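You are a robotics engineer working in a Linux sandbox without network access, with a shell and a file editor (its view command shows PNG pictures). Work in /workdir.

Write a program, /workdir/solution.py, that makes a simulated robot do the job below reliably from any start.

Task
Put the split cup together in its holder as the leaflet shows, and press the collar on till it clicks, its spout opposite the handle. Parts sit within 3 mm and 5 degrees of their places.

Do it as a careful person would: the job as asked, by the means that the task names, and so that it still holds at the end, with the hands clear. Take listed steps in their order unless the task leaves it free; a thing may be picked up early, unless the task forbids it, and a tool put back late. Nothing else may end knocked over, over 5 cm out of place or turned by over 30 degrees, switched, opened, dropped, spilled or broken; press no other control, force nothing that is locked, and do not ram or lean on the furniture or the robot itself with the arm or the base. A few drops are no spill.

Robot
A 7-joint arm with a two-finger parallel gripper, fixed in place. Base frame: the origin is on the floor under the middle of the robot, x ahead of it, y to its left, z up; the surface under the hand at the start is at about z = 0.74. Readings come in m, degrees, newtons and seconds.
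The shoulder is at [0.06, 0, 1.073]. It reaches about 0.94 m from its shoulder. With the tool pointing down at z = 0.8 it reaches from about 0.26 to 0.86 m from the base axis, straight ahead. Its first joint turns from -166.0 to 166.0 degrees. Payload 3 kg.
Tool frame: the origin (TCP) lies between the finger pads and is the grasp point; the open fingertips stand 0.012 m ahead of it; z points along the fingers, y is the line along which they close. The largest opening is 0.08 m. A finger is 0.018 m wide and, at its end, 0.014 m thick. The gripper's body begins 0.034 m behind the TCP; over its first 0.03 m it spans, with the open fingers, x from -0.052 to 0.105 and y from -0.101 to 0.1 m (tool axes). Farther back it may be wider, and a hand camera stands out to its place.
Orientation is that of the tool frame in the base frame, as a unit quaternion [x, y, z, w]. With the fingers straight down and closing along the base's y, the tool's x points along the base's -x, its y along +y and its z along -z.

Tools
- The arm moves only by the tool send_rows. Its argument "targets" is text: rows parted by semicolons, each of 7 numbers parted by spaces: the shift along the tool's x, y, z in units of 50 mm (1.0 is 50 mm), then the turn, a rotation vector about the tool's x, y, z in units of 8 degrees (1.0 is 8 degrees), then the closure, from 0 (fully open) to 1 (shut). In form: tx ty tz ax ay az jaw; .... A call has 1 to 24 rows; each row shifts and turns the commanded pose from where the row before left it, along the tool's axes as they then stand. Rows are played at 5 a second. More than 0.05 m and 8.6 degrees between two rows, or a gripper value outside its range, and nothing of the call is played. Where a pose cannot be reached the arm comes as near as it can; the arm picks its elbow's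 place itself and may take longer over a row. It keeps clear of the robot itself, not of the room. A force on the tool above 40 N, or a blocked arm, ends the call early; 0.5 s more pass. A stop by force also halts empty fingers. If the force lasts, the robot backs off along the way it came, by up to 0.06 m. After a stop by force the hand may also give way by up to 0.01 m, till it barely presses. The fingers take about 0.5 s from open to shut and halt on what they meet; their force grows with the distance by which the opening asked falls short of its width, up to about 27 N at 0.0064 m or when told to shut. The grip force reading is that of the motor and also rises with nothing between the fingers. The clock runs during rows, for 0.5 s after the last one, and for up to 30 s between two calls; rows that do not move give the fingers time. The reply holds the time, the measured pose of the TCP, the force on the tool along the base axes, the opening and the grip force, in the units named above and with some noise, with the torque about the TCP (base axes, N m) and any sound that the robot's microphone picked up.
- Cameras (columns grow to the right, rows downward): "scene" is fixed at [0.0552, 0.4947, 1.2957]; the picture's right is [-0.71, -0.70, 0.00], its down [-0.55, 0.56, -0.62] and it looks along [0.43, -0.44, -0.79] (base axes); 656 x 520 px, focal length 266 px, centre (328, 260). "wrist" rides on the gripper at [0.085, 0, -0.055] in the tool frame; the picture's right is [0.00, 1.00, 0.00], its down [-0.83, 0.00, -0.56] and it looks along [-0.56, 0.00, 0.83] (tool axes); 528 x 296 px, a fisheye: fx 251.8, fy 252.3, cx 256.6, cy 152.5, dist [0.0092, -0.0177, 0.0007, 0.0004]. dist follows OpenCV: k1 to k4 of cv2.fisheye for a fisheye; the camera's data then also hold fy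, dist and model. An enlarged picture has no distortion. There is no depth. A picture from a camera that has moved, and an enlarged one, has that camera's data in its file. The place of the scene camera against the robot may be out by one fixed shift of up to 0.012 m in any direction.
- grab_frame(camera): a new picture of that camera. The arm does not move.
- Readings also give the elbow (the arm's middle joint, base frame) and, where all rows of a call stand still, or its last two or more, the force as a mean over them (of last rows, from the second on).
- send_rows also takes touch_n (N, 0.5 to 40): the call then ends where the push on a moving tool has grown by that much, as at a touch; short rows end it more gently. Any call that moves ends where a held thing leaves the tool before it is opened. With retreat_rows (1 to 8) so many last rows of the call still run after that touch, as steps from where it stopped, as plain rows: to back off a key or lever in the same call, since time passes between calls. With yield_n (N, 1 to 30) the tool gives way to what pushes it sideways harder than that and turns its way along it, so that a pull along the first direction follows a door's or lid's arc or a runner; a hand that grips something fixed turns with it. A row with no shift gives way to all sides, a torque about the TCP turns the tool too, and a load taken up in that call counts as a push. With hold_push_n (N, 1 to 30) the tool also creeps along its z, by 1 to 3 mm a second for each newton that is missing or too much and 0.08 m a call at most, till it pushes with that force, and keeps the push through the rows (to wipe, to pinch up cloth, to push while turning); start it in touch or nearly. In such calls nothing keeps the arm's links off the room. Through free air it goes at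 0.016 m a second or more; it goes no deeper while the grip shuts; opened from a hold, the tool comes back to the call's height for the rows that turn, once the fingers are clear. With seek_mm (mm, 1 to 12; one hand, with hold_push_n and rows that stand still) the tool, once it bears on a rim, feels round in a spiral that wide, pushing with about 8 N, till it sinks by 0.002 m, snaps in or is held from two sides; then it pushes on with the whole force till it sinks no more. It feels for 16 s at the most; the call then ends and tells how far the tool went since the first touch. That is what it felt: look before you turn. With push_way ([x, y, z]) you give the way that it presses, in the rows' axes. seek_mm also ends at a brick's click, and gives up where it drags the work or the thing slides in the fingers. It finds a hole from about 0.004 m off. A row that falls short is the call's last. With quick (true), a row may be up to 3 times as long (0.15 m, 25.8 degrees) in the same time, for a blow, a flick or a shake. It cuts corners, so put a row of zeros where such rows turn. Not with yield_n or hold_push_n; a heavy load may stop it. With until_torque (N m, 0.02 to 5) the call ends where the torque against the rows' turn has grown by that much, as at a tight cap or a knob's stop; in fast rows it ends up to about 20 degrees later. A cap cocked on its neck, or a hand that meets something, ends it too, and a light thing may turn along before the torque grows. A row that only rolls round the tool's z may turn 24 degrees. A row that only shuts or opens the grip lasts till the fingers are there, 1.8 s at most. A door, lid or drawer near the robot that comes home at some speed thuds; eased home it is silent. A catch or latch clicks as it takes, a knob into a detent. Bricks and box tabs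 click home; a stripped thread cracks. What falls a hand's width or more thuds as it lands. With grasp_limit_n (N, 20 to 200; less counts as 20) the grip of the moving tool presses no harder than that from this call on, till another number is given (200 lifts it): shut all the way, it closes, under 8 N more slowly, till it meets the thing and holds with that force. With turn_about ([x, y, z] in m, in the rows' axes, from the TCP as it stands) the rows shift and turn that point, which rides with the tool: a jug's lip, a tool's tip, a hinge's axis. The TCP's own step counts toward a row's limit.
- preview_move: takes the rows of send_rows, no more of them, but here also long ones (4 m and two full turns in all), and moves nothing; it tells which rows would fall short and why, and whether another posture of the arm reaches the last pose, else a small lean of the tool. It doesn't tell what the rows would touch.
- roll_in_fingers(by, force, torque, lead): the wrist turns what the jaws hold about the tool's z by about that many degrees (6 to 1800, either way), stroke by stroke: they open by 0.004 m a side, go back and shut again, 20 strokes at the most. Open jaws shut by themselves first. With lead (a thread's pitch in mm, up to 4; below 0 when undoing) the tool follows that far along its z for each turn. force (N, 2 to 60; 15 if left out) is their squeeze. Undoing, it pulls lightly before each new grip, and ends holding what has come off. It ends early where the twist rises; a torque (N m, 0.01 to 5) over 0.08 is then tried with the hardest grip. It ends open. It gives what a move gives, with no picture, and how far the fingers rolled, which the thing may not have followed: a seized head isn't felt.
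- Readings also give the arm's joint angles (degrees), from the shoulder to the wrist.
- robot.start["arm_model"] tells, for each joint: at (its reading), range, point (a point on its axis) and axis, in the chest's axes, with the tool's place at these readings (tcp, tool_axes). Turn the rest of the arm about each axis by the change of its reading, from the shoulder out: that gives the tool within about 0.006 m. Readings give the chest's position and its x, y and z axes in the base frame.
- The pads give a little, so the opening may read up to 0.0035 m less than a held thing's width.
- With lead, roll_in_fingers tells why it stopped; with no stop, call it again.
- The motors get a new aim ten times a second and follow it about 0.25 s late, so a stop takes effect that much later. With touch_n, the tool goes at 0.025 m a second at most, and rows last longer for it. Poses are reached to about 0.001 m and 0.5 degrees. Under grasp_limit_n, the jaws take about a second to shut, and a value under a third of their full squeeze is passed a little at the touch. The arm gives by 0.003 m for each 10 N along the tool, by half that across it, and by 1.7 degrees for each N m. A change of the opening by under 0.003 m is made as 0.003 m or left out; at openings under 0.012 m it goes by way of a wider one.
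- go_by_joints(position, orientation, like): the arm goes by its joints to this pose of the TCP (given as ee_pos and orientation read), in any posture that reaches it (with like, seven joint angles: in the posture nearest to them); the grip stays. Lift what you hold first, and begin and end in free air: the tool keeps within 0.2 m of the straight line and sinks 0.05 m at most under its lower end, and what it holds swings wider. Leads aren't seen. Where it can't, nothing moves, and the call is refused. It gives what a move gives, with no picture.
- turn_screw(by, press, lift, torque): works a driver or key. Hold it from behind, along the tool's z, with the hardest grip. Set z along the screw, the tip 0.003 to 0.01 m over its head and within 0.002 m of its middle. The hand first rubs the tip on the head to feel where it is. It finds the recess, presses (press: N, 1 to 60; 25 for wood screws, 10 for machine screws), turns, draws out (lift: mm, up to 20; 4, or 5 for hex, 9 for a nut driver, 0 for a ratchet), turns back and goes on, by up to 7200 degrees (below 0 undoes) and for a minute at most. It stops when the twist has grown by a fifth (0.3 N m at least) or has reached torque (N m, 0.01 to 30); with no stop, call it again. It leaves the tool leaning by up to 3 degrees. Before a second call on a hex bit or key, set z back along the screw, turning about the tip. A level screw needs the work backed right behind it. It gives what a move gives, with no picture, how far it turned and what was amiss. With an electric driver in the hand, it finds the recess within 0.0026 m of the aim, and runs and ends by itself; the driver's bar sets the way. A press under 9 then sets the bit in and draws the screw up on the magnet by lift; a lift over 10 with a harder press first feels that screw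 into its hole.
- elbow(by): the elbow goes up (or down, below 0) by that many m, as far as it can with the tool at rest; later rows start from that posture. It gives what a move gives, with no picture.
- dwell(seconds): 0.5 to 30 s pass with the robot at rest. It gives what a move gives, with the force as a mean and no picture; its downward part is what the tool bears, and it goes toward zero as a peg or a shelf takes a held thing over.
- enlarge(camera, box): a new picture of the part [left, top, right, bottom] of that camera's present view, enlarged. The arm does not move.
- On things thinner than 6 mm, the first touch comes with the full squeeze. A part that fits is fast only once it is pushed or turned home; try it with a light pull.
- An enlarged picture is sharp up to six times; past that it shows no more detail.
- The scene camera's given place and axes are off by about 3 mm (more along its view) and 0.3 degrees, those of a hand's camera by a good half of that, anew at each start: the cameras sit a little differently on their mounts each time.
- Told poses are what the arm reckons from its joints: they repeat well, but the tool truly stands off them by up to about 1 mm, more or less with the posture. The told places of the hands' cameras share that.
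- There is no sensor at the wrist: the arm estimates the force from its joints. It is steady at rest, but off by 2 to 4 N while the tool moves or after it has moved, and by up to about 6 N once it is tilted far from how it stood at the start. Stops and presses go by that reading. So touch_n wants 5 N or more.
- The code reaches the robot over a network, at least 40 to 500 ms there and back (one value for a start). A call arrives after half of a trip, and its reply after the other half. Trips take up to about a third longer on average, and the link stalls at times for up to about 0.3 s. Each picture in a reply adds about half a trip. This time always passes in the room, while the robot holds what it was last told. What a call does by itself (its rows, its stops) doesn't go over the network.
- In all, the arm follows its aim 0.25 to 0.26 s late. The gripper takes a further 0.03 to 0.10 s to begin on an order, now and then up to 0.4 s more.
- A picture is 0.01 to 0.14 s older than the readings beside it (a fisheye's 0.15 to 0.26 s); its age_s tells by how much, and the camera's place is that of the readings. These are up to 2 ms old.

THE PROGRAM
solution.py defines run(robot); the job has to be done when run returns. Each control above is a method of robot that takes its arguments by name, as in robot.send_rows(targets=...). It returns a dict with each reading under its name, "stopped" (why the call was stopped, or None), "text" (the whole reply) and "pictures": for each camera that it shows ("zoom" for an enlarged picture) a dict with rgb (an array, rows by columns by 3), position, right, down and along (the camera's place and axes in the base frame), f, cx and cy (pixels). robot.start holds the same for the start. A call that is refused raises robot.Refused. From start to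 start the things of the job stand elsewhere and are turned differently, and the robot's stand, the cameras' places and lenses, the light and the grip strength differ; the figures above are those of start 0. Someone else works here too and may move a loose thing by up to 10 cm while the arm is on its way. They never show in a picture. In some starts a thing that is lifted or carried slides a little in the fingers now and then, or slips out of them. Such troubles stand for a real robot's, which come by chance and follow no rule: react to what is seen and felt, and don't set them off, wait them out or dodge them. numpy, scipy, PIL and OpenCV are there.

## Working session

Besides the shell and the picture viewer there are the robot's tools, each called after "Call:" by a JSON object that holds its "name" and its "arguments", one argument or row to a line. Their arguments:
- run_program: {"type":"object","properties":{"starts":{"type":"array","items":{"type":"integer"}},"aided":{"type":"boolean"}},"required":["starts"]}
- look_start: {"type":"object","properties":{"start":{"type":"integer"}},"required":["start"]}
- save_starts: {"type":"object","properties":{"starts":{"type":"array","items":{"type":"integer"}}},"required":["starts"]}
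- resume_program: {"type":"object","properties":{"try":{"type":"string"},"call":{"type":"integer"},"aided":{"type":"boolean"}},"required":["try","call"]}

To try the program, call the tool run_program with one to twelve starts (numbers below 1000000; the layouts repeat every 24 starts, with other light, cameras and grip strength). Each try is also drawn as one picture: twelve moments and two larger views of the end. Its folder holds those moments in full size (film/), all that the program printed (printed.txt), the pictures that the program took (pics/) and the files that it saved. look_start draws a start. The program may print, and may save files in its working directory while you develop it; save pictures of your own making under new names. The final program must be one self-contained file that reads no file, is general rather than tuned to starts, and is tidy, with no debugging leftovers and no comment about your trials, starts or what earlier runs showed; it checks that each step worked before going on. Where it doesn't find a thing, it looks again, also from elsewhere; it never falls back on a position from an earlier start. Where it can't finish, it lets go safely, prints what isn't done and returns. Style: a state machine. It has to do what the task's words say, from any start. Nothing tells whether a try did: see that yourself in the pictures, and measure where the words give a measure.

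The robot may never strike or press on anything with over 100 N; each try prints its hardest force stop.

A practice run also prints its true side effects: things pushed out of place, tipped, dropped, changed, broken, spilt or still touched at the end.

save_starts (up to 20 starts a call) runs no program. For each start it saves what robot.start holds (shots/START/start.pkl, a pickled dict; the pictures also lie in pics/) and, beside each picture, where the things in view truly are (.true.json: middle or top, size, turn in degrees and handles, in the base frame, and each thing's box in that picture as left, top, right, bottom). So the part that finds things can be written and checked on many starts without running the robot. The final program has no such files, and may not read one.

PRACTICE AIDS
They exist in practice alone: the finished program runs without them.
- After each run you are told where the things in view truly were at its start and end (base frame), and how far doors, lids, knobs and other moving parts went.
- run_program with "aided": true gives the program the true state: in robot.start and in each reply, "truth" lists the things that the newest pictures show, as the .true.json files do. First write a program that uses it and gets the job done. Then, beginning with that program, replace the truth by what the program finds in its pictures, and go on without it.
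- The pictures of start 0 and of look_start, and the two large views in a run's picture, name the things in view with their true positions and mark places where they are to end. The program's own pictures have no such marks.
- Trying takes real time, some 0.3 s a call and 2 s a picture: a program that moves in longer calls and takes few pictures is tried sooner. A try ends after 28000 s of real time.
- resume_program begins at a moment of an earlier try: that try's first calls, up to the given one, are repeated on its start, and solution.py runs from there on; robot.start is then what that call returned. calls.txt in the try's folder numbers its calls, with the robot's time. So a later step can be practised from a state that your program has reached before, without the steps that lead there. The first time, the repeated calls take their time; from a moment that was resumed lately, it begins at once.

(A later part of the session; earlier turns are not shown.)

```bash
cd /workdir && cat src/f_job.py | sed -n 421,800p
```

```text
        (found, support), elsewhere = (max(fits, key=lambda one: one[1]) for fits in (twisted, slid))
        if elsewhere[1] > support + 0.08:
            found, support = elsewhere
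        if support > LEAST_SUPPORT:
            self.hold = part.settled(inverse(arm.tool) @ found, self.plan.grip)
        return support

    def measure_slide(self):
        return self.measure_hold(self.part.held_spread, self.part.slid_spread, SLIDES) > LEAST_SUPPORT

    def measure_elsewhere(self):
        """Measures the held part a quarter turn round the cup, where nothing of its own colour may lie behind it."""
        here, middle = self.arm.aim, self.cup[:3, 3]
        quarter = np.copysign(90, azimuth(middle) + np.mean(EASY_YAWS) - yaw_and_tilt(here)[0])
        self.arm.go(shifted(turned_about(here, turn(z=quarter), middle), 0.02 * UP))
        shows = self.measure_slide()
        self.arm.go(at_height(here, max(here[2, 3], self.carry_height())))
        return shows

    def carry_height(self):
        """The tool's height at which the held part is clear of the cup and of the other parts."""
        lowest = place(self.arm.tool @ self.hold, np.vstack(self.part.shape))[:, 2].min()
        return self.arm.tool[2, 3] + RIM_Z + CARRY_GAP - lowest

    def lift(self):
        """Lifts the part, and checks that it has come along and hasn't slid too far."""
        self.arm.go(advanced(self.arm.aim, -0.025), step=0.008)
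        self.arm.rise(self.carry_height())
        self.measure_slide()
        if not self.holding():
            return self.recover
        return self.align if self.part.overlap(self.hold) > self.part.least_overlap else self.put_back

    def put_down(self, where):
        """Lowers the held part till it rests at a pose, and lets go."""
        tool = within_reach(where @ inverse(self.hold), where[:3, 3])
        self.arm.rise(self.carry_height())
        self.arm.go(at_height(tool, max(self.carry_height(), tool[2, 3] + 0.03)))
        self.arm.go(shifted(tool, 0.03 * UP), step=0.01, touch=TOUCH_N)
        self.arm.go(shifted(tool, -1 * MM * UP), step=0.002, touch=TOUCH_N, pressing=True)
        self.arm.go(shifted(self.arm.tool, 0.5 * MM * UP))
        self.let_go()

    def put_back(self):
        """Sets a part that is badly held down where it stood, to take it anew."""
        self.put_down(self.plan.stand)
        return self.find

    # -------- a part that has gone astray

    def at_cup(self, point):
        """Whether a point lies in or over the cup."""
        return length((point - self.cup[:3, 3])[:2]) < 53 * MM

    def stray_spots(self, view):
        """Where the part's colour shows, other than on parts that stand as they should; in the cup first."""
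        part, view, middle = self.part, self.apart(view), self.cup[:3, 3]
        for other in self.done:
            view = view.without(other.shape, self.cup @ other.seat) if other.name == part.name else view
        in_cup = view.share(part.colour, view.draw(CUP_BODY, self.cup)[0] * ~view.hidden) > 0.03
        view = view.without(CUP_BODY, self.cup)
        tidy = part.sight(view) if isinstance(part, Divider) else None
        if tidy and tidy.score > 0.75:
            view = view.without(part.shape, tidy.pose)
        spots = [view.on_level(pixel, BLOCK_Z) for pixel in patches(view, part.colour, part.least_stray_area, 0.15)]
        return [middle - 0.01 * UP] * in_cup + sorted(spots, key=lambda spot: length(spot - middle))

    def study(self, spot):
        """Close views of a spot from three sides, without the cup where it stands in the way."""
        views, frame, middle = [], [box((-65, 65), (-65, 65), (-20, 30))], self.cup[:3, 3]
        for yaw in azimuth(spot) + np.array([-90, 0, 100]):
            self.arm.travel(downward((*(spot - 0.02 * heading(yaw))[:2], RIM_Z + 0.1), yaw))
            view = self.apart(self.arm.look(frame, pose(spot)))
            behind_cup = (spot - middle)[:2] @ (view.origin - middle)[:2] < 0
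            views.append(view.without(CUP_BODY, self.cup) if behind_cup else view)
        return views

    def sight_in_cup(self, views, spot):
        """The best sighting of a divider that has fallen into the cup, where a reflection may wash out its colour."""
        part, likely = self.part, self.part.fallen_into(self.cup)
        plain = part.sight_anyhow(views, spot, likely)
        if plain.score > 0.6:
            return plain
        pale = part.sight_anyhow([view.with_pale(part.colour, CUP_BODY, self.cup) for view in views], spot, likely)
        return max(plain, pale, key=lambda sighting: sighting.score)

    def loose_parts(self, overview):
        """The parts that wait for their turn, each with its pose."""
        overview = overview.without(CUP_BODY, self.cup)
        views = {self.part.colour: overview.without(self.part.shape, self.sighting.pose)}
        for other in reversed(self.todo[1:]):
            view = views.get(other.colour, overview)
            found = other.sight(view)
            if found and found.score > 0.45:
                views[other.colour] = view.without(other.shape, found.pose)
                yield other, found.upright

    def surroundings(self, overview, views):
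        """What lies around the stray part that has just been sighted."""
        obstacles, kerbs = [self.obstacles()], [(HOLDER_SHAPE, self.cup)]
        beside_cup = overview.without(CUP_BODY + HOLDER_SHAPE, self.cup)
        block = None if self.slot is None else spot_block(beside_cup, self.slot)
        if block is not None:
            self.slot = block
            obstacles.append(place(block, *BLOCK_SHAPE))
            kerbs.append((BLOCK_SHAPE, block))
        for other, stand in self.loose_parts(overview):
            obstacles.append(place(stand, other.marks()))
            if isinstance(other, Divider):
                kerbs.append(other.shelter(stand, self.sighting.middle))
        return Surroundings(np.vstack(obstacles), kerbs, [overview, *views], self.sighting, self.cup)

    def search(self):
        """Looks for a part that doesn't stand as it was laid out."""
        self.visits[self.push_home], studied = 0, []
        for beyond, left in self.LOOKOUTS[:4]:
            overview = self.overview(beyond, left)
            for spot in self.stray_spots(overview):
                if length(spot - self.cup[:3, 3]) > 0.4 or any(length(spot - other) < 0.035 for other in studied):
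                    continue
                studied.append(spot)
                views, in_cup = self.study(spot), self.at_cup(spot) and isinstance(self.part, Divider)
                self.sighting = self.sight_in_cup(views, spot) if in_cup else self.part.sight_anyhow(views, spot)
                if self.sighting.score < (0.47 if in_cup else 0.55):
                    continue
                self.part.astray = self.sighting.rest is not self.part.rest or self.elusive
                if self.part.astray:
                    self.around = self.surroundings(overview, views)
                    return self.size_up
                if not isinstance(self.part, Divider):
                    return self.approach
        self.part.astray, self.too_far, self.failed_grips = False, False, []
        return self.find

    def size_up(self):
        """Chooses how to get at a stray part."""
        part, around = self.part, self.around

        def cost(plan):
            return (self.drawbacks(plan) + tilt_of(plan.take) / 20 + 10 * around.crowding(plan.take, plan.grip.opening)
                    + 1500 * max(-2 * MM - around.room(plan), 0))

        plans = part.rescues(self.sighting.pose, self.cup, around.bare_spot())
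        plans = sorted((plan for plan in plans if tilt_of(plan.take) < 70), key=cost)
        if not plans:
            return self.search
        self.plan = next(filter(self.reachable, plans[:20]), plans[0])
        by_its_faces = self.plan.grip.width < 0.01
        hemmed_in = around.room(self.plan) < -3.5 * MM or len(self.failed_grips) > (2 if by_its_faces else 0)
        return self.drag if hemmed_in and not self.at_cup(self.sighting.middle) else self.salvage

    def drag(self):
        """Presses on a part that lies propped or hemmed in, and draws it out onto bare table."""
        arm, around, face = self.arm, self.around, place(self.sighting.pose, self.part.marks())
        plans = self.part.rescues(self.sighting.pose, self.cup, around.bare_spot())
        tool, shift = around.way_out(face, plans, self.tight_spots, self.failed_grips)
        standing = next((other for other in self.todo if isinstance(other, Divider) and not other.astray), None)
        barred = around.leeway(tool, shift) < -3 * MM or around.shove(face, shift) > 0.015 or self.visits[self.drag] > 4
        if standing and self.sighting.middle[2] < BLOCK_Z + 0.01 and (barred or standing.name == self.part.name):
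            # A divider from the block goes first if it is of the same step, or if nothing else makes enough room.
            self.todo.insert(0, self.todo.pop(self.todo.index(standing)))
            self.turn_to_next()
            return self.find
        arm.opening, top = 0, face[:, 2].max()
        arm.travel(at_height(tool, RIM_Z + 0.08))
        if not arm.go(at_height(tool, top + 0.025), step=0.005, touch=TOUCH_N):
            arm.go(at_height(tool, TABLE_Z + FINGERTIP), step=0.003, touch=7, pressing=True)
        if TABLE_Z + above_table(arm.tool, 0) > top + 4 * MM:
            # The hand bears on something else, which must not be drawn away.
            self.failed_grips.append(tool)
        else:
            arm.draw_along(shift, push=7)
            self.tight_spots.append(self.sighting.middle)
            self.failed_grips = []
        arm.rise(HOVER_Z)
        return self.search

    def salvage(self):
        """Grips a stray part as it lies, with the fingertips just off what it lies on."""
        arm, tool = self.arm, self.plan.tool
        arm.opening = self.plan.grip.opening
        arm.travel(at_height(advanced(tool, -0.04), RIM_Z + 0.1))
        if arm.go(advanced(tool, -0.04), step=0.01, touch=TOUCH_N):
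            return self.back_off
        arm.go(advanced(tool, 4 * MM), step=0.0022, touch=7, pressing=True)
        arm.go(advanced(arm.tool, -0.5 * MM))
        shortfall = (tool[:3, 3] - arm.tool[:3, 3]) @ tool[:3, 2]
        if shortfall > (7 if self.failed_grips else 4.5) * MM or not self.close_on_part():
            return self.back_off
        arm.go(advanced(arm.aim, -0.03), step=0.006)
        return self.set_down

    def set_down(self):
        """Lays a stray part where the plan has it go."""
        self.put_down(self.plan.goal)
        self.failed_grips, self.too_far = [], False
        flat_on_cup = self.plan.goal[2, 3] > RIM_Z - 0.01 and self.plan.grip.width > 0.05
        return self.scoop if flat_on_cup else self.search

    def scoop(self):
        """Takes the divider by the edge that juts out over the cup, stands it on the rim and grips it squarely."""
        arm, part, flat = self.arm, self.part, self.plan.goal
        raised = part.raised(flat)
        plans = self.plans(raised, [replace(part.grips[1], opening=40 * MM)])
        plans = list(filter(self.reachable, plans)) or plans
        self.plan = plans[(self.visits[self.scoop] - 1) % len(plans)]
        edge = part.height * UP
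        under = shifted(self.plan.tool, place(flat, edge) - place(raised, edge) + 16 * MM * raised[:3, 1])
        arm.opening = self.plan.grip.opening
        arm.rise(RIM_Z + 0.07)
        arm.go(advanced(under, -0.07))
        if arm.go(under, step=0.004, touch=TOUCH_N):
            return self.back_off
        arm.set_opening(30 * MM)
        self.hold, arm.opening = inverse(self.plan.grip.pose), 0
        with suppress(Mishap):
            arm.go(self.plan.tool, step=0.003, pressing=True)
        return self.stand_up if self.holding() else self.back_off

    def stand_up(self):
        """Stands the divider on the cup's rim and grips it anew, so that it sits squarely in the fingers."""
        arm, raised = self.arm, self.plan.stand
        outward = heading(bearing(raised[:3, 2]))
        upright = pose(self.cup[:3, 3] + 43 * MM * outward, turn(z=bearing(raised[:3, 0])))
        arm.go(shifted(upright @ self.plan.grip.pose, 0.025 * UP), step=0.006)
        arm.lift_elbow()
        arm.go(shifted(arm.aim, -0.04 * UP), step=0.003, touch=6, pressing=True)
        self.plan = Plan(upright, self.part.grips[0], self.plan.goal)
        arm.set_opening(self.plan.grip.opening)
        arm.go(self.plan.tool, step=0.004, touch=TOUCH_N)
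        return self.pinch

    # -------- fitting it

    def entry(self):
        """The tool's pose at which the held part just enters, the point that does, and how far to go on."""
        part, jams = self.part, self.visits[self.insert] - 1
        nudge = np.array(self.NUDGES[jams % len(self.NUDGES)] if jams > 0 else (0, 0)) * 0.7 * MM
        entry = self.cup @ shifted(part.seat, np.r_[nudge, part.travel])
        upright, mouth, depth = entry @ inverse(self.hold), place(entry, part.mouth), part.deepest(self.hold)
        if spare_reach(advanced(upright, depth)) < 0.004:
            depth = min(depth, part.least_depth + 5 * MM)
        return within_reach(upright, mouth, depth), mouth, depth

    def align(self):
        """Carries the part over its seat and measures both once more."""
        arm, part = self.arm, self.part
        arm.rise(self.carry_height())
        if self.visits[self.insert] % 3 == 2:
            self.view_slot()
        above = self.entry()[0]
        arm.go(advanced(above, -CARRY_GAP - (RIM_Z - (above @ self.hold)[2, 3])))
        shows = self.measure_slide() or (self.holding() and self.measure_elsewhere())
        if not self.holding():
            return self.recover
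        if not shows:
            self.failed_grips.append(self.plan.take)
            return self.put_back
        self.remeasure_cup(arm.look(CUP_RIM, self.cup).without(part.shape, arm.tool @ self.hold))
        return self.insert

    def insert(self):
        """Leads the part in, and lets go only once it has sunk far enough to stay. After six jams it is taken anew."""
        arm, part = self.arm, self.part
        tool, mouth, depth = self.entry()
        arm.go(advanced(tool, -CARRY_GAP))
        for attempt in range(5):
            if attempt:
                arm.go(advanced(tool, -6 * MM))
            if arm.go(advanced(tool, -2.5 * MM), step=0.004, touch=TOUCH_N):
                break
            miss = (place(arm.tool @ self.hold, part.mouth) - mouth) @ tool[:3, :2]
            if length(miss) < part.play:
                break
        arm.go(advanced(tool, depth), step=0.003, touch=TOUCH_N, pressing=True)
        sunk = (place(arm.tool @ self.hold, part.mouth) - mouth) @ tool[:3, 2]
        if sunk < part.least_depth:
            arm.go(advanced(tool, -0.02), step=0.01)
            return self.align if self.visits[self.insert] % 6 else self.put_back
        self.home = isinstance(part, Handle) and sunk > part.travel - 1.5 * MM
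        self.let_go()
        return self.inspect

    def push_home(self):
        """Pushes a part that stands proud down with shut fingers."""
        arm, seat = self.arm, self.cup @ self.part.seat
        top = place(seat, self.part.height * UP)
        tool = within_reach(downward(top + FINGERTIP * UP, bearing(-seat[:3, 0])), top)
        arm.opening = 0
        arm.travel(shifted(tool, 0.065 * UP))
        arm.go(shifted(tool, -8 * MM * UP), step=0.004, touch=12, pressing=True)
        self.home = arm.tool[2, 3] < tool[2, 3] + 2 * MM
        arm.rise(RIM_Z + 0.08)
        return self.inspect

    def check_spout(self):
        """Makes sure that the spout lies opposite the handle. If it doesn't, the collar is lifted and fitted anew."""
        view, middle = self.view_slot(), self.cup[:3, 3]
        handle, support = Handle().on_cup(view, self.cup)
        if support > 0.7:
            self.cup = pose(middle, turn(z=bearing(handle[:3, 3] - middle)))
        collar = self.part.on_cup(view, self.cup, range(0, 360, 4))[0]
        if abs(change_between(self.cup, collar)[5]) < min(2 + self.visits[self.check_spout] / 2, 4):
            return self.press
        self.plan = self.plans(collar, self.part.grips)[0]
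        return self.grasp

    def press(self):
        """Presses on the collar's ledge, with one finger on either side, a little harder each time till it clicks."""
        arm, ledge = self.arm, place(self.cup @ Collar.seat, 11.5 * MM * UP)
        yaw = azimuth(ledge) + 45 * ((self.visits[self.press] - 1) % 4)
        tool = within_reach(downward(ledge + FINGERTIP * UP, yaw), ledge)
        arm.opening = 71 * MM
        arm.travel(shifted(tool, 0.05 * UP))
        arm.go(shifted(tool, 0.02 * UP))
        arm.go(shifted(tool, -8 * MM * UP), step=0.003, touch=6, pressing=True)
        for stroke in [7] + [2] * 8:
            if "snap" not in arm.heard and arm.force < HARDEST_PRESS_N:
                arm.go(shifted(arm.aim, -stroke * MM * UP), step=0.002, pressing=True)
        arm.rise(RIM_Z + 0.08)
        self.home = "snap" in arm.heard
        return self.inspect

    # -------- ends and mishaps

    def recover(self):
        """After a blocked move or a slip: backs off, and finds out how things stand."""
        self.arm.get_clear(RIM_Z + 0.08)
        if self.hold is not None and self.holding():
            if np.allclose(self.plan.goal, self.cup @ self.part.seat, atol=0.02):
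                return self.align
            self.failed_grips.append(self.plan.take)
            return self.put_back
        self.hold = None
        return self.survey if self.cup is None else self.inspect

    def finish(self):
        """Takes the hand clear of the finished cup."""
        self.arm.rise(RIM_Z + 0.15)
        print("Done: the dividers and the handle are in their seats, and the collar has clicked.")

    def give_up(self):
        """Sets down what is held, takes the hand clear and tells what is left."""
        with suppress(Mishap, self.arm.robot.Refused):
            if self.hold is not None:
                self.put_back()
        with suppress(Mishap, self.arm.robot.Refused):
            self.arm.rise(RIM_Z + 0.15)
        print("Not done:", ", ".join(part.name for part in self.todo))


def run(robot):
    Job(robot).run()
```

```bash
cd /workdir && cut -c1-160 runs/124_start68/out.txt | sed -n 150,330p | grep -v '^   hold'
```

```text
lift long divider #312 t743
align long divider #315 t745
insert long divider #318 t748
   mouth [-0.4, 0.0, 2.5]  [-0.1, -0.1, -0.2]
   mouth [-0.4, 0.8, -0.3] touch [-0.1, -0.1, -0.2]
align long divider #322 t754
insert long divider #326 t756
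   mouth [1.4, 0.7, 2.2]  [-0.1, 0.5, 0.3]
   mouth [1.8, 2.0, -0.2] touch [0.2, -0.2, 0.3]
align long divider #330 t763
insert long divider #336 t766
   mouth [-1.3, -0.7, 2.6]  [-0.1, -0.1, -0.3]
   mouth [-1.6, 0.1, -0.1] touch [0.0, 0.0, -0.2]
align long divider #340 t773
insert long divider #344 t775
   mouth [1.5, -0.8, 2.7]  [0.0, -0.1, -0.2]
   mouth [1.0, 0.5, -0.1] touch [0.3, 0.0, -0.2]
align long divider #348 t781
insert long divider #352 t783
   mouth [-1.4, 0.4, 2.9]  [0.3, 0.1, -0.2]
   mouth [-1.1, 0.6, -0.5] touch [-0.3, 0.1, 0.3]
align long divider #356 t790
insert long divider #363 t794
   mouth [-0.1, 0.4, 2.6]  [0.2, -0.1, 0.3]
   mouth [-0.2, 1.1, -0.1] touch [0.2, -0.1, 0.3]
put_back long divider #367 t801
find long divider #374 t812
search long divider #374 t812
   sight t90 n0 [169.0, 678.0, 809.0] -135.0 0.93
size_up long divider #383 t828
   plan [-20.0, 10.0, 29.0] w 0.058 tilt 0.0 goal [168.0, 675.0, 810.0]
salvage long divider #384 t828
set_down long divider #390 t857
   touch [-0.7, -0.3, -15.1] [0.9, -0.5, 0.4]
scoop long divider #398 t871
   touch [-0.4, 1.6, -31.1] [-0.4, 0.3, 2.2]
back_off long divider #403 t878
find long divider #405 t879
search long divider #405 t879
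   sight t90 n180 [192.0, 659.0, 824.0] -136.0 0.94
size_up long divider #414 t894
   plan [20.0, 10.0, 29.0] w 0.058 tilt 0.0 goal [168.0, 675.0, 810.0]
salvage long divider #415 t894
   touch [0.4, 0.1, -4.1] [1.3, 0.5, 2.8]
set_down long divider #421 t918 Q [41.1, 50.0, 45.6, 91.7, -41.2, 56.2, -123.8]
   touch [0.8, -0.8, -15.3] [1.8, 1.2, 1.2]
scoop long divider #427 t926 Q [40.7, 49.2, 45.9, 93.1, -41.2, 55.6, -124.2]
   touch [0.1, 1.7, -31.9] [-0.1, -1.2, 2.6]
back_off long divider #433 t938
find long divider #435 t940
search long divider #435 t940
   sight t90 n180 [186.0, 657.0, 823.0] -133.0 0.95
size_up long divider #444 t955 Q [41.5, 50.0, 51.2, 88.0, -41.8, 62.9, -79.4]
   plan [20.0, 10.0, 29.0] w 0.058 tilt 0.0 goal [168.0, 675.0, 810.0]
salvage long divider #445 t955 Q [41.5, 50.0, 51.2, 88.0, -41.8, 62.9, -79.4]
set_down long divider #451 t978 Q [35.4, 56.2, 55.6, 91.0, -51.7, 61.8, -121.4]
   touch [0.2, -0.7, -15.4] [1.0, 0.3, 1.9]
scoop long divider #457 t987 Q [35.0, 55.6, 55.2, 91.6, -50.8, 61.1, -120.2]
   touch [0.5, -1.0, -32.7] [1.1, -0.1, 3.4]
back_off long divider #462 t992 Q [9.7, 69.8, 63.5, 112.1, -48.7, 25.9, -134.6]
find long divider #464 t995 Q [5.4, 68.3, 66.4, 114.7, -47.5, 27.9, -135.6]
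search long divider #464 t995 Q [5.4, 68.3, 66.4, 114.7, -47.5, 27.9, -135.6]
   sight t90 n179 [186.0, 655.0, 824.0] -132.0 0.92
size_up long divider #474 t1013 Q [37.2, 54.9, 58.7, 87.7, -49.5, 66.3, -76.2]
   plan [20.0, 10.0, 29.0] w 0.058 tilt 0.0 goal [168.0, 675.0, 810.0]
salvage long divider #475 t1013 Q [37.2, 54.9, 58.7, 87.7, -49.5, 66.3, -76.2]
   touch [0.6, -0.3, -4.2] [-0.3, 1.6, 2.4]
set_down long divider #481 t1037 Q [31.6, 60.7, 61.7, 91.0, -58.0, 64.9, -120.0]
   touch [-0.0, -0.6, -15.1] [0.9, 0.0, 1.8]
scoop long divider #487 t1045 Q [31.5, 59.7, 60.9, 91.7, -57.0, 64.0, -117.6]
   touch [-0.1, 0.6, -32.9] [0.8, -0.2, 0.4]
back_off long divider #493 t1056 Q [20.8, 52.9, 52.7, 115.5, -8.7, 17.3, 19.2]
find long divider #495 t1058 Q [16.2, 50.4, 55.7, 117.9, -7.8, 19.2, 18.4]
search long divider #495 t1058 Q [16.2, 50.4, 55.7, 117.9, -7.8, 19.2, 18.4]
   sight t89 n1 [186.0, 656.0, 823.0] 46.0 0.89
size_up long divider #504 t1073 Q [36.2, 56.7, 61.2, 87.2, -52.1, 68.1, -75.3]
   plan [20.0, 10.0, 29.0] w 0.058 tilt 0.0 goal [168.0, 675.0, 810.0]
salvage long divider #505 t1073 Q [36.2, 56.7, 61.2, 87.2, -52.1, 68.1, -75.3]
   touch [-0.0, 0.1, -4.1] [0.5, 1.3, 1.3]
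set_down long divider #511 t1097 Q [30.7, 62.2, 63.5, 90.9, -59.7, 66.3, -117.5]
   touch [0.0, -0.7, -15.2] [0.7, 0.8, -0.2]
scoop long divider #517 t1105 Q [31.0, 61.3, 62.7, 91.1, -58.8, 65.9, -116.9]
   touch [1.2, -1.1, -32.6] [-1.0, -0.1, 1.8]
back_off long divider #522 t1112 Q [6.5, 77.5, 68.3, 110.5, -60.0, 32.0, -129.0]
find long divider #524 t1113 Q [2.5, 75.9, 70.6, 113.3, -58.5, 33.7, -130.0]
search long divider #524 t1113 Q [2.5, 75.9, 70.6, 113.3, -58.5, 33.7, -130.0]
   sight t90 n179 [186.0, 656.0, 824.0] -134.0 0.89
size_up long divider #534 t1132 Q [35.5, 57.5, 62.4, 87.3, -53.3, 68.6, -74.8]
   plan [20.0, 10.0, 29.0] w 0.058 tilt 0.0 goal [168.0, 675.0, 810.0]
salvage long divider #535 t1132 Q [35.5, 57.5, 62.4, 87.3, -53.3, 68.6, -74.8]
   touch [0.1, -0.1, -4.2] [2.3, 1.0, 0.2]
set_down long divider #541 t1155 Q [30.1, 63.0, 64.5, 91.1, -61.2, 66.8, -117.3]
   touch [0.9, -0.0, -15.1] [1.0, 0.5, 1.3]
scoop long divider #547 t1163 Q [30.2, 62.1, 63.7, 91.3, -60.3, 66.1, -116.3]
   touch [-0.6, 1.4, -31.9] [0.8, -1.1, 2.8]
back_off long divider #553 t1175 Q [18.9, 55.5, 54.3, 114.9, -16.5, 18.0, 24.8]
find long divider #555 t1177 Q [14.1, 53.2, 57.5, 117.6, -15.6, 19.8, 23.8]
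search long divider #555 t1177 Q [14.1, 53.2, 57.5, 117.6, -15.6, 19.8, 23.8]
   sight t90 n180 [186.0, 658.0, 823.0] -134.0 0.94
size_up long divider #565 t1195
   plan [20.0, 10.0, 29.0] w 0.058 tilt 0.0 goal [168.0, 675.0, 810.0]
salvage long divider #566 t1195
   touch [0.1, -0.1, -3.8] [0.4, 0.2, 2.6]
set_down long divider #572 t1219
   touch [0.7, -0.8, -15.5] [0.2, -0.4, 2.3]
scoop long divider #578 t1227
   touch [0.7, -1.4, -31.9] [0.0, -0.6, 1.4]
back_off long divider #583 t1233 Q [21.9, 52.0, 51.8, 115.4, -5.0, 17.2, -163.4]
find long divider #585 t1235 Q [17.0, 49.4, 55.0, 118.1, -4.6, 19.0, -163.9]
search long divider #585 t1235 Q [17.0, 49.4, 55.0, 118.1, -4.6, 19.0, -163.9]
   sight t90 n0 [188.0, 653.0, 823.0] 44.0 0.94
size_up long divider #595 t1253 Q [44.2, 47.2, 46.8, 88.7, -37.9, 60.8, -81.4]
   plan [20.0, 10.0, 29.0] w 0.058 tilt 0.0 goal [168.0, 675.0, 810.0]
salvage long divider #596 t1253 Q [44.2, 47.2, 46.8, 88.7, -37.9, 60.8, -81.4]
   touch [0.4, -0.4, -4.2] [1.7, 0.0, 1.2]
set_down long divider #602 t1278 Q [37.6, 51.4, 50.1, 93.4, -45.5, 57.3, -121.3]
   touch [0.6, -0.4, -15.2] [0.2, 0.0, 0.9]
scoop long divider #608 t1286 Q [38.0, 51.6, 49.8, 92.9, -45.4, 57.4, -122.4]
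   touch [-0.4, 0.6, -41.5] [-0.2, -0.2, -0.3]
back_off long divider #614 t1298 Q [28.2, 44.5, 46.2, 115.6, 17.2, 19.2, 0.8]
find long divider #616 t1299 Q [24.2, 40.9, 48.5, 117.8, 18.2, 21.6, 0.1]
search long divider #616 t1299 Q [24.2, 40.9, 48.5, 117.8, 18.2, 21.6, 0.1]
   sight t90 n0 [187.0, 657.0, 824.0] 46.0 0.89
size_up long divider #625 t1314 Q [40.0, 51.8, 54.1, 87.7, -44.9, 64.4, -78.2]
   plan [20.0, 10.0, 29.0] w 0.058 tilt 0.0 goal [168.0, 675.0, 810.0]
salvage long divider #626 t1314 Q [40.0, 51.8, 54.1, 87.7, -44.9, 64.4, -78.2]
   touch [0.2, -0.2, -3.8] [-0.5, 0.0, 1.7]
set_down long divider #632 t1339 Q [34.0, 57.8, 57.7, 90.8, -53.8, 62.8, -119.9]
   touch [-0.4, -0.6, -15.1] [-0.2, 0.7, 1.8]
scoop long divider #638 t1347 Q [33.6, 57.0, 57.2, 91.8, -53.2, 61.9, -119.1]
   touch [0.2, -0.7, -32.6] [0.1, 1.2, 0.7]
back_off long divider #643 t1353 Q [8.7, 71.6, 64.7, 111.8, -51.7, 27.2, -133.1]
find long divider #645 t1356 Q [4.5, 70.0, 67.4, 114.5, -50.3, 29.2, -134.2]
search long divider #645 t1356 Q [4.5, 70.0, 67.4, 114.5, -50.3, 29.2, -134.2]
   sight t90 n1 [185.0, 657.0, 824.0] 45.0 0.9
size_up long divider #655 t1374 Q [36.4, 56.0, 60.3, 87.7, -51.2, 67.2, -75.7]
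   plan [20.0, 10.0, 29.0] w 0.058 tilt 0.0 goal [168.0, 675.0, 810.0]
salvage long divider #656 t1374 Q [36.4, 56.0, 60.3, 87.7, -51.2, 67.2, -75.7]
   touch [0.4, -0.8, -3.7] [-0.2, 0.7, 1.2]
set_down long divider #662 t1397 Q [32.0, 60.7, 61.6, 90.9, -58.2, 65.0, -117.1]
   touch [0.0, 0.3, -15.6] [0.3, 0.6, 3.0]
scoop long divider #668 t1405 Q [31.1, 60.0, 61.3, 92.0, -57.5, 63.7, -117.6]
   touch [-0.5, 0.5, -32.3] [-0.1, -0.7, 0.1]
back_off long divider #674 t1417 Q [20.2, 53.6, 53.1, 115.3, -10.2, 17.5, 20.1]
find long divider #676 t1419 Q [15.4, 50.9, 56.3, 118.0, -9.3, 19.4, 19.3]
give_up long divider #676 t1419 Q [15.4, 50.9, 56.3, 118.0, -9.3, 19.4, 19.3]
Not done: long divider, short divider, short divider, handle, collar
END t1421 calls 677
```

```bash
cd /workdir && cat dev/crop.py | head -40; cat dev/sheet.py; cat dev/tail.py | cut -c1-220; ls runs/124_start68/pics | wc -l
```

```text
# dev/crop.py RUN...: the wrist pictures of the searches, cropped
import sys; sys.path.insert(0,'/workdir/dev')
from logs import *
I=[]
for r in sys.argv[1:]:
    L=load('runs/'+r)
    for e in L:
        if e['cam']=='wrist' and e['tag'].startswith('search'):
            im=cv2.resize(pic('runs/'+r,e)['rgb'],None,fx=2,fy=2,interpolation=cv2.INTER_CUBIC)[0:500,300:900].copy()
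            cv2.putText(im,f"{r[4:]} {e['tag'][7:]} t{e['time']:.0f}",(4,22),0,0.8,(255,0,0),2); I.append(im)
mont(I,5,330)
import sys,glob,os
from PIL import Image, ImageDraw
run,lo,hi=sys.argv[1],int(sys.argv[2]),int(sys.argv[3]); W=int(sys.argv[4]) if len(sys.argv)>4 else 200; kind=sys.argv[5] if len(sys.argv)>5 else 'zoom'
fs=sorted(glob.glob(f'runs/{run}/pics/*.png'))
sel=[f for f in fs if lo<=int(os.path.basename(f)[:3])<=hi and kind in f]
cols=1600//W; H=W if kind=='zoom' else W*9//16
im=Image.new('RGB',(cols*W,((len(sel)+cols-1)//cols)*H))
for i,f in enumerate(sel):
    a=Image.open(f).convert('RGB'); a.thumbnail((W,H)); im.paste(a,((i%cols)*W,(i//cols)*H))
    ImageDraw.Draw(im).text(((i%cols)*W+2,(i//cols)*H+2),os.path.basename(f)[:3],fill=(255,0,0))
im.save('tmp/sheet.png'); print(len(sel))


# ======== dev logging (not part of the final program)
import io as _io, contextlib as _cl, pickle as _pk, traceback as _tb
_LOG=[]; _ST=dict(state='',job=None,t=0,truth=None,n=0)
np.set_printoptions(precision=2,suppress=True,linewidth=200)
def _r(x,k=2): return np.round(np.asarray(x,float),k).tolist()
class _Robot:
    def __init__(s,r): s.r=r; s.start=r.start; s.Refused=r.Refused
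    def __getattr__(s,name):
        def call(**k):
            try: rep=getattr(s.r,name)(**k)
            except s.Refused as e: print('   REFUSED',name,e); raise
            _ST['n']+=1; _ST['t']=rep.get('time',_ST['t']); _ST['rep']=rep if 'ee_pos' in rep else _ST.get('rep')
            if rep.get('heard'): print('   HEARD',rep['heard'],rep.get('contact_force'))
            if rep.get('stopped') and 'as much as was asked' not in rep['stopped']: print('   STOP',rep['stopped'],rep['ee_pos'],rep['contact_force'])
            if name in('grab_frame','enlarge'):
                j=_ST['job']; a=j.arm; _ST['truth']=rep.get('truth')
                _LOG.append(dict(n=_ST['n'],cam=k['camera'] if name=='grab_frame' else 'zoom',tag=_ST['state'],p=a.tool[:3,3].copy(),R=a.tool[:3,:3].copy(),width=a.width,truth=rep.get('truth'),time=_ST['t'],mount=a.mount
            return rep
        return call
def _wrap_state(name):
    f=getattr(Job,name)
    def g(self):
        _ST['state']=name+' '+(self.part.name if self.todo else ''); q=self.arm.joints; print('%s #%d t%.0f'%(_ST['state'],_ST['n'],_ST['t']),*(['Q',q] if abs(q[2])>45 else []))
        r=f(self)
        if name in('gauge','inspect') and self.cup is not None: print('   cup',_r(self.cup[:2,3]*1000,1),_r(bearing(self.cup[:3,0])),'mount',_r((self.arm.mount-CAMERA_MOUNT)*1000,1))
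        if name=='size_up' and self.plan: print('   plan',_r(self.plan.grip.pose[:3,3]*1000,0),'w',self.plan.grip.width,'tilt',_r(angle_between(-UP,self.plan.tool[:3,2]),0),'goal',_r(self.plan.goal[:3,3]*1000,0))
        if name in('find','approach','search') and self.sighting and not (name=='find' and r==self.search): print('   sight',"t%.0f n%.0f"%(angle_between(UP,self.sighting.pose[:3,2]),angle_between(UP,self.sighting.pose[:
        if name=='approach' and self.plan: print('   grip',_r(self.plan.grip.pose[:3,3]*1000,0),_r(bearing(-self.plan.grip.pose[:3,0]),0),'lean',_r(angle_between(-UP,self.plan.tool[:3,2]),1))
        if name in('pinch','lift','align') and self.hold is not None: print('   hold',_r(change_between(inverse(self.plan.grip.pose),self.hold),1),'w',self.arm.width,'sup',_r(_ST.get('sup',0)),'ov',_r(self.part.overlap(s
        return r
    g.__name__=name; setattr(Job,name,g)
for _n in 'get_ready survey gauge inspect find approach grasp lift put_back align insert push_home press recover give_up finish pinch back_off size_up drag set_down scoop search salvage stand_up check_spout'.split():
    if hasattr(Job,_n): _wrap_state(_n)
_fit=fit
def fit(*a,**k):
    r=_fit(*a,**k)
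    if a[2] is not None: _ST.setdefault('sups',[]).append(r[1]); _ST['sup']=max(_ST['sups'])
    return r
_look=Arm.look
def _look2(self,*a,**k):
    _ST['sups']=[]; return _look(self,*a,**k)
Arm.look=_look2
_go=Arm.go
def _go2(self,target,*a,**k):
    r=_go(self,target,*a,**k); j=_ST['job']; d=change_between(within_reach(target),self.tool)
    if _ST['state'].startswith('insert') and j.hold is not None and k.get('touch'):
        m=place(inverse(j.cup@j.part.seat)@self.tool@j.hold,j.part.mouth)-j.part.mouth-j.part.travel*UP
        print('   mouth',_r(m*1000,1),'touch' if r else '',_r(change_between(j.cup@j.part.seat,self.tool@j.hold)[3:],1))
    elif r: print('   touch',_r(d[:3],1),_ST['rep']['contact_force'])
    elif not k.get('pressing') and length(d[:3])>3: print('   OFF',_r(d,1),_ST['rep']['joint angles'])
    return r
Arm.go=_go2
def run(robot):
    b=_io.StringIO()
    try:
        with _cl.redirect_stdout(b):
            _ST['job']=j=Job(_Robot(robot)); j.run(); print('END t%.0f calls %d'%(_ST['t'],_ST['n']))
    except Exception: b.write(_tb.format_exc())
    finally: open('out.txt','w').write(b.getvalue()); _pk.dump(_LOG,open('log.pkl','wb')); print(*b.getvalue().splitlines()[-2:])
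_can=Arm.can_go
def _can2(self,*t):
    r=_can(self,*t)
    if not r: print('   cannot go')
    return r
Arm.can_go=_can2
256
```

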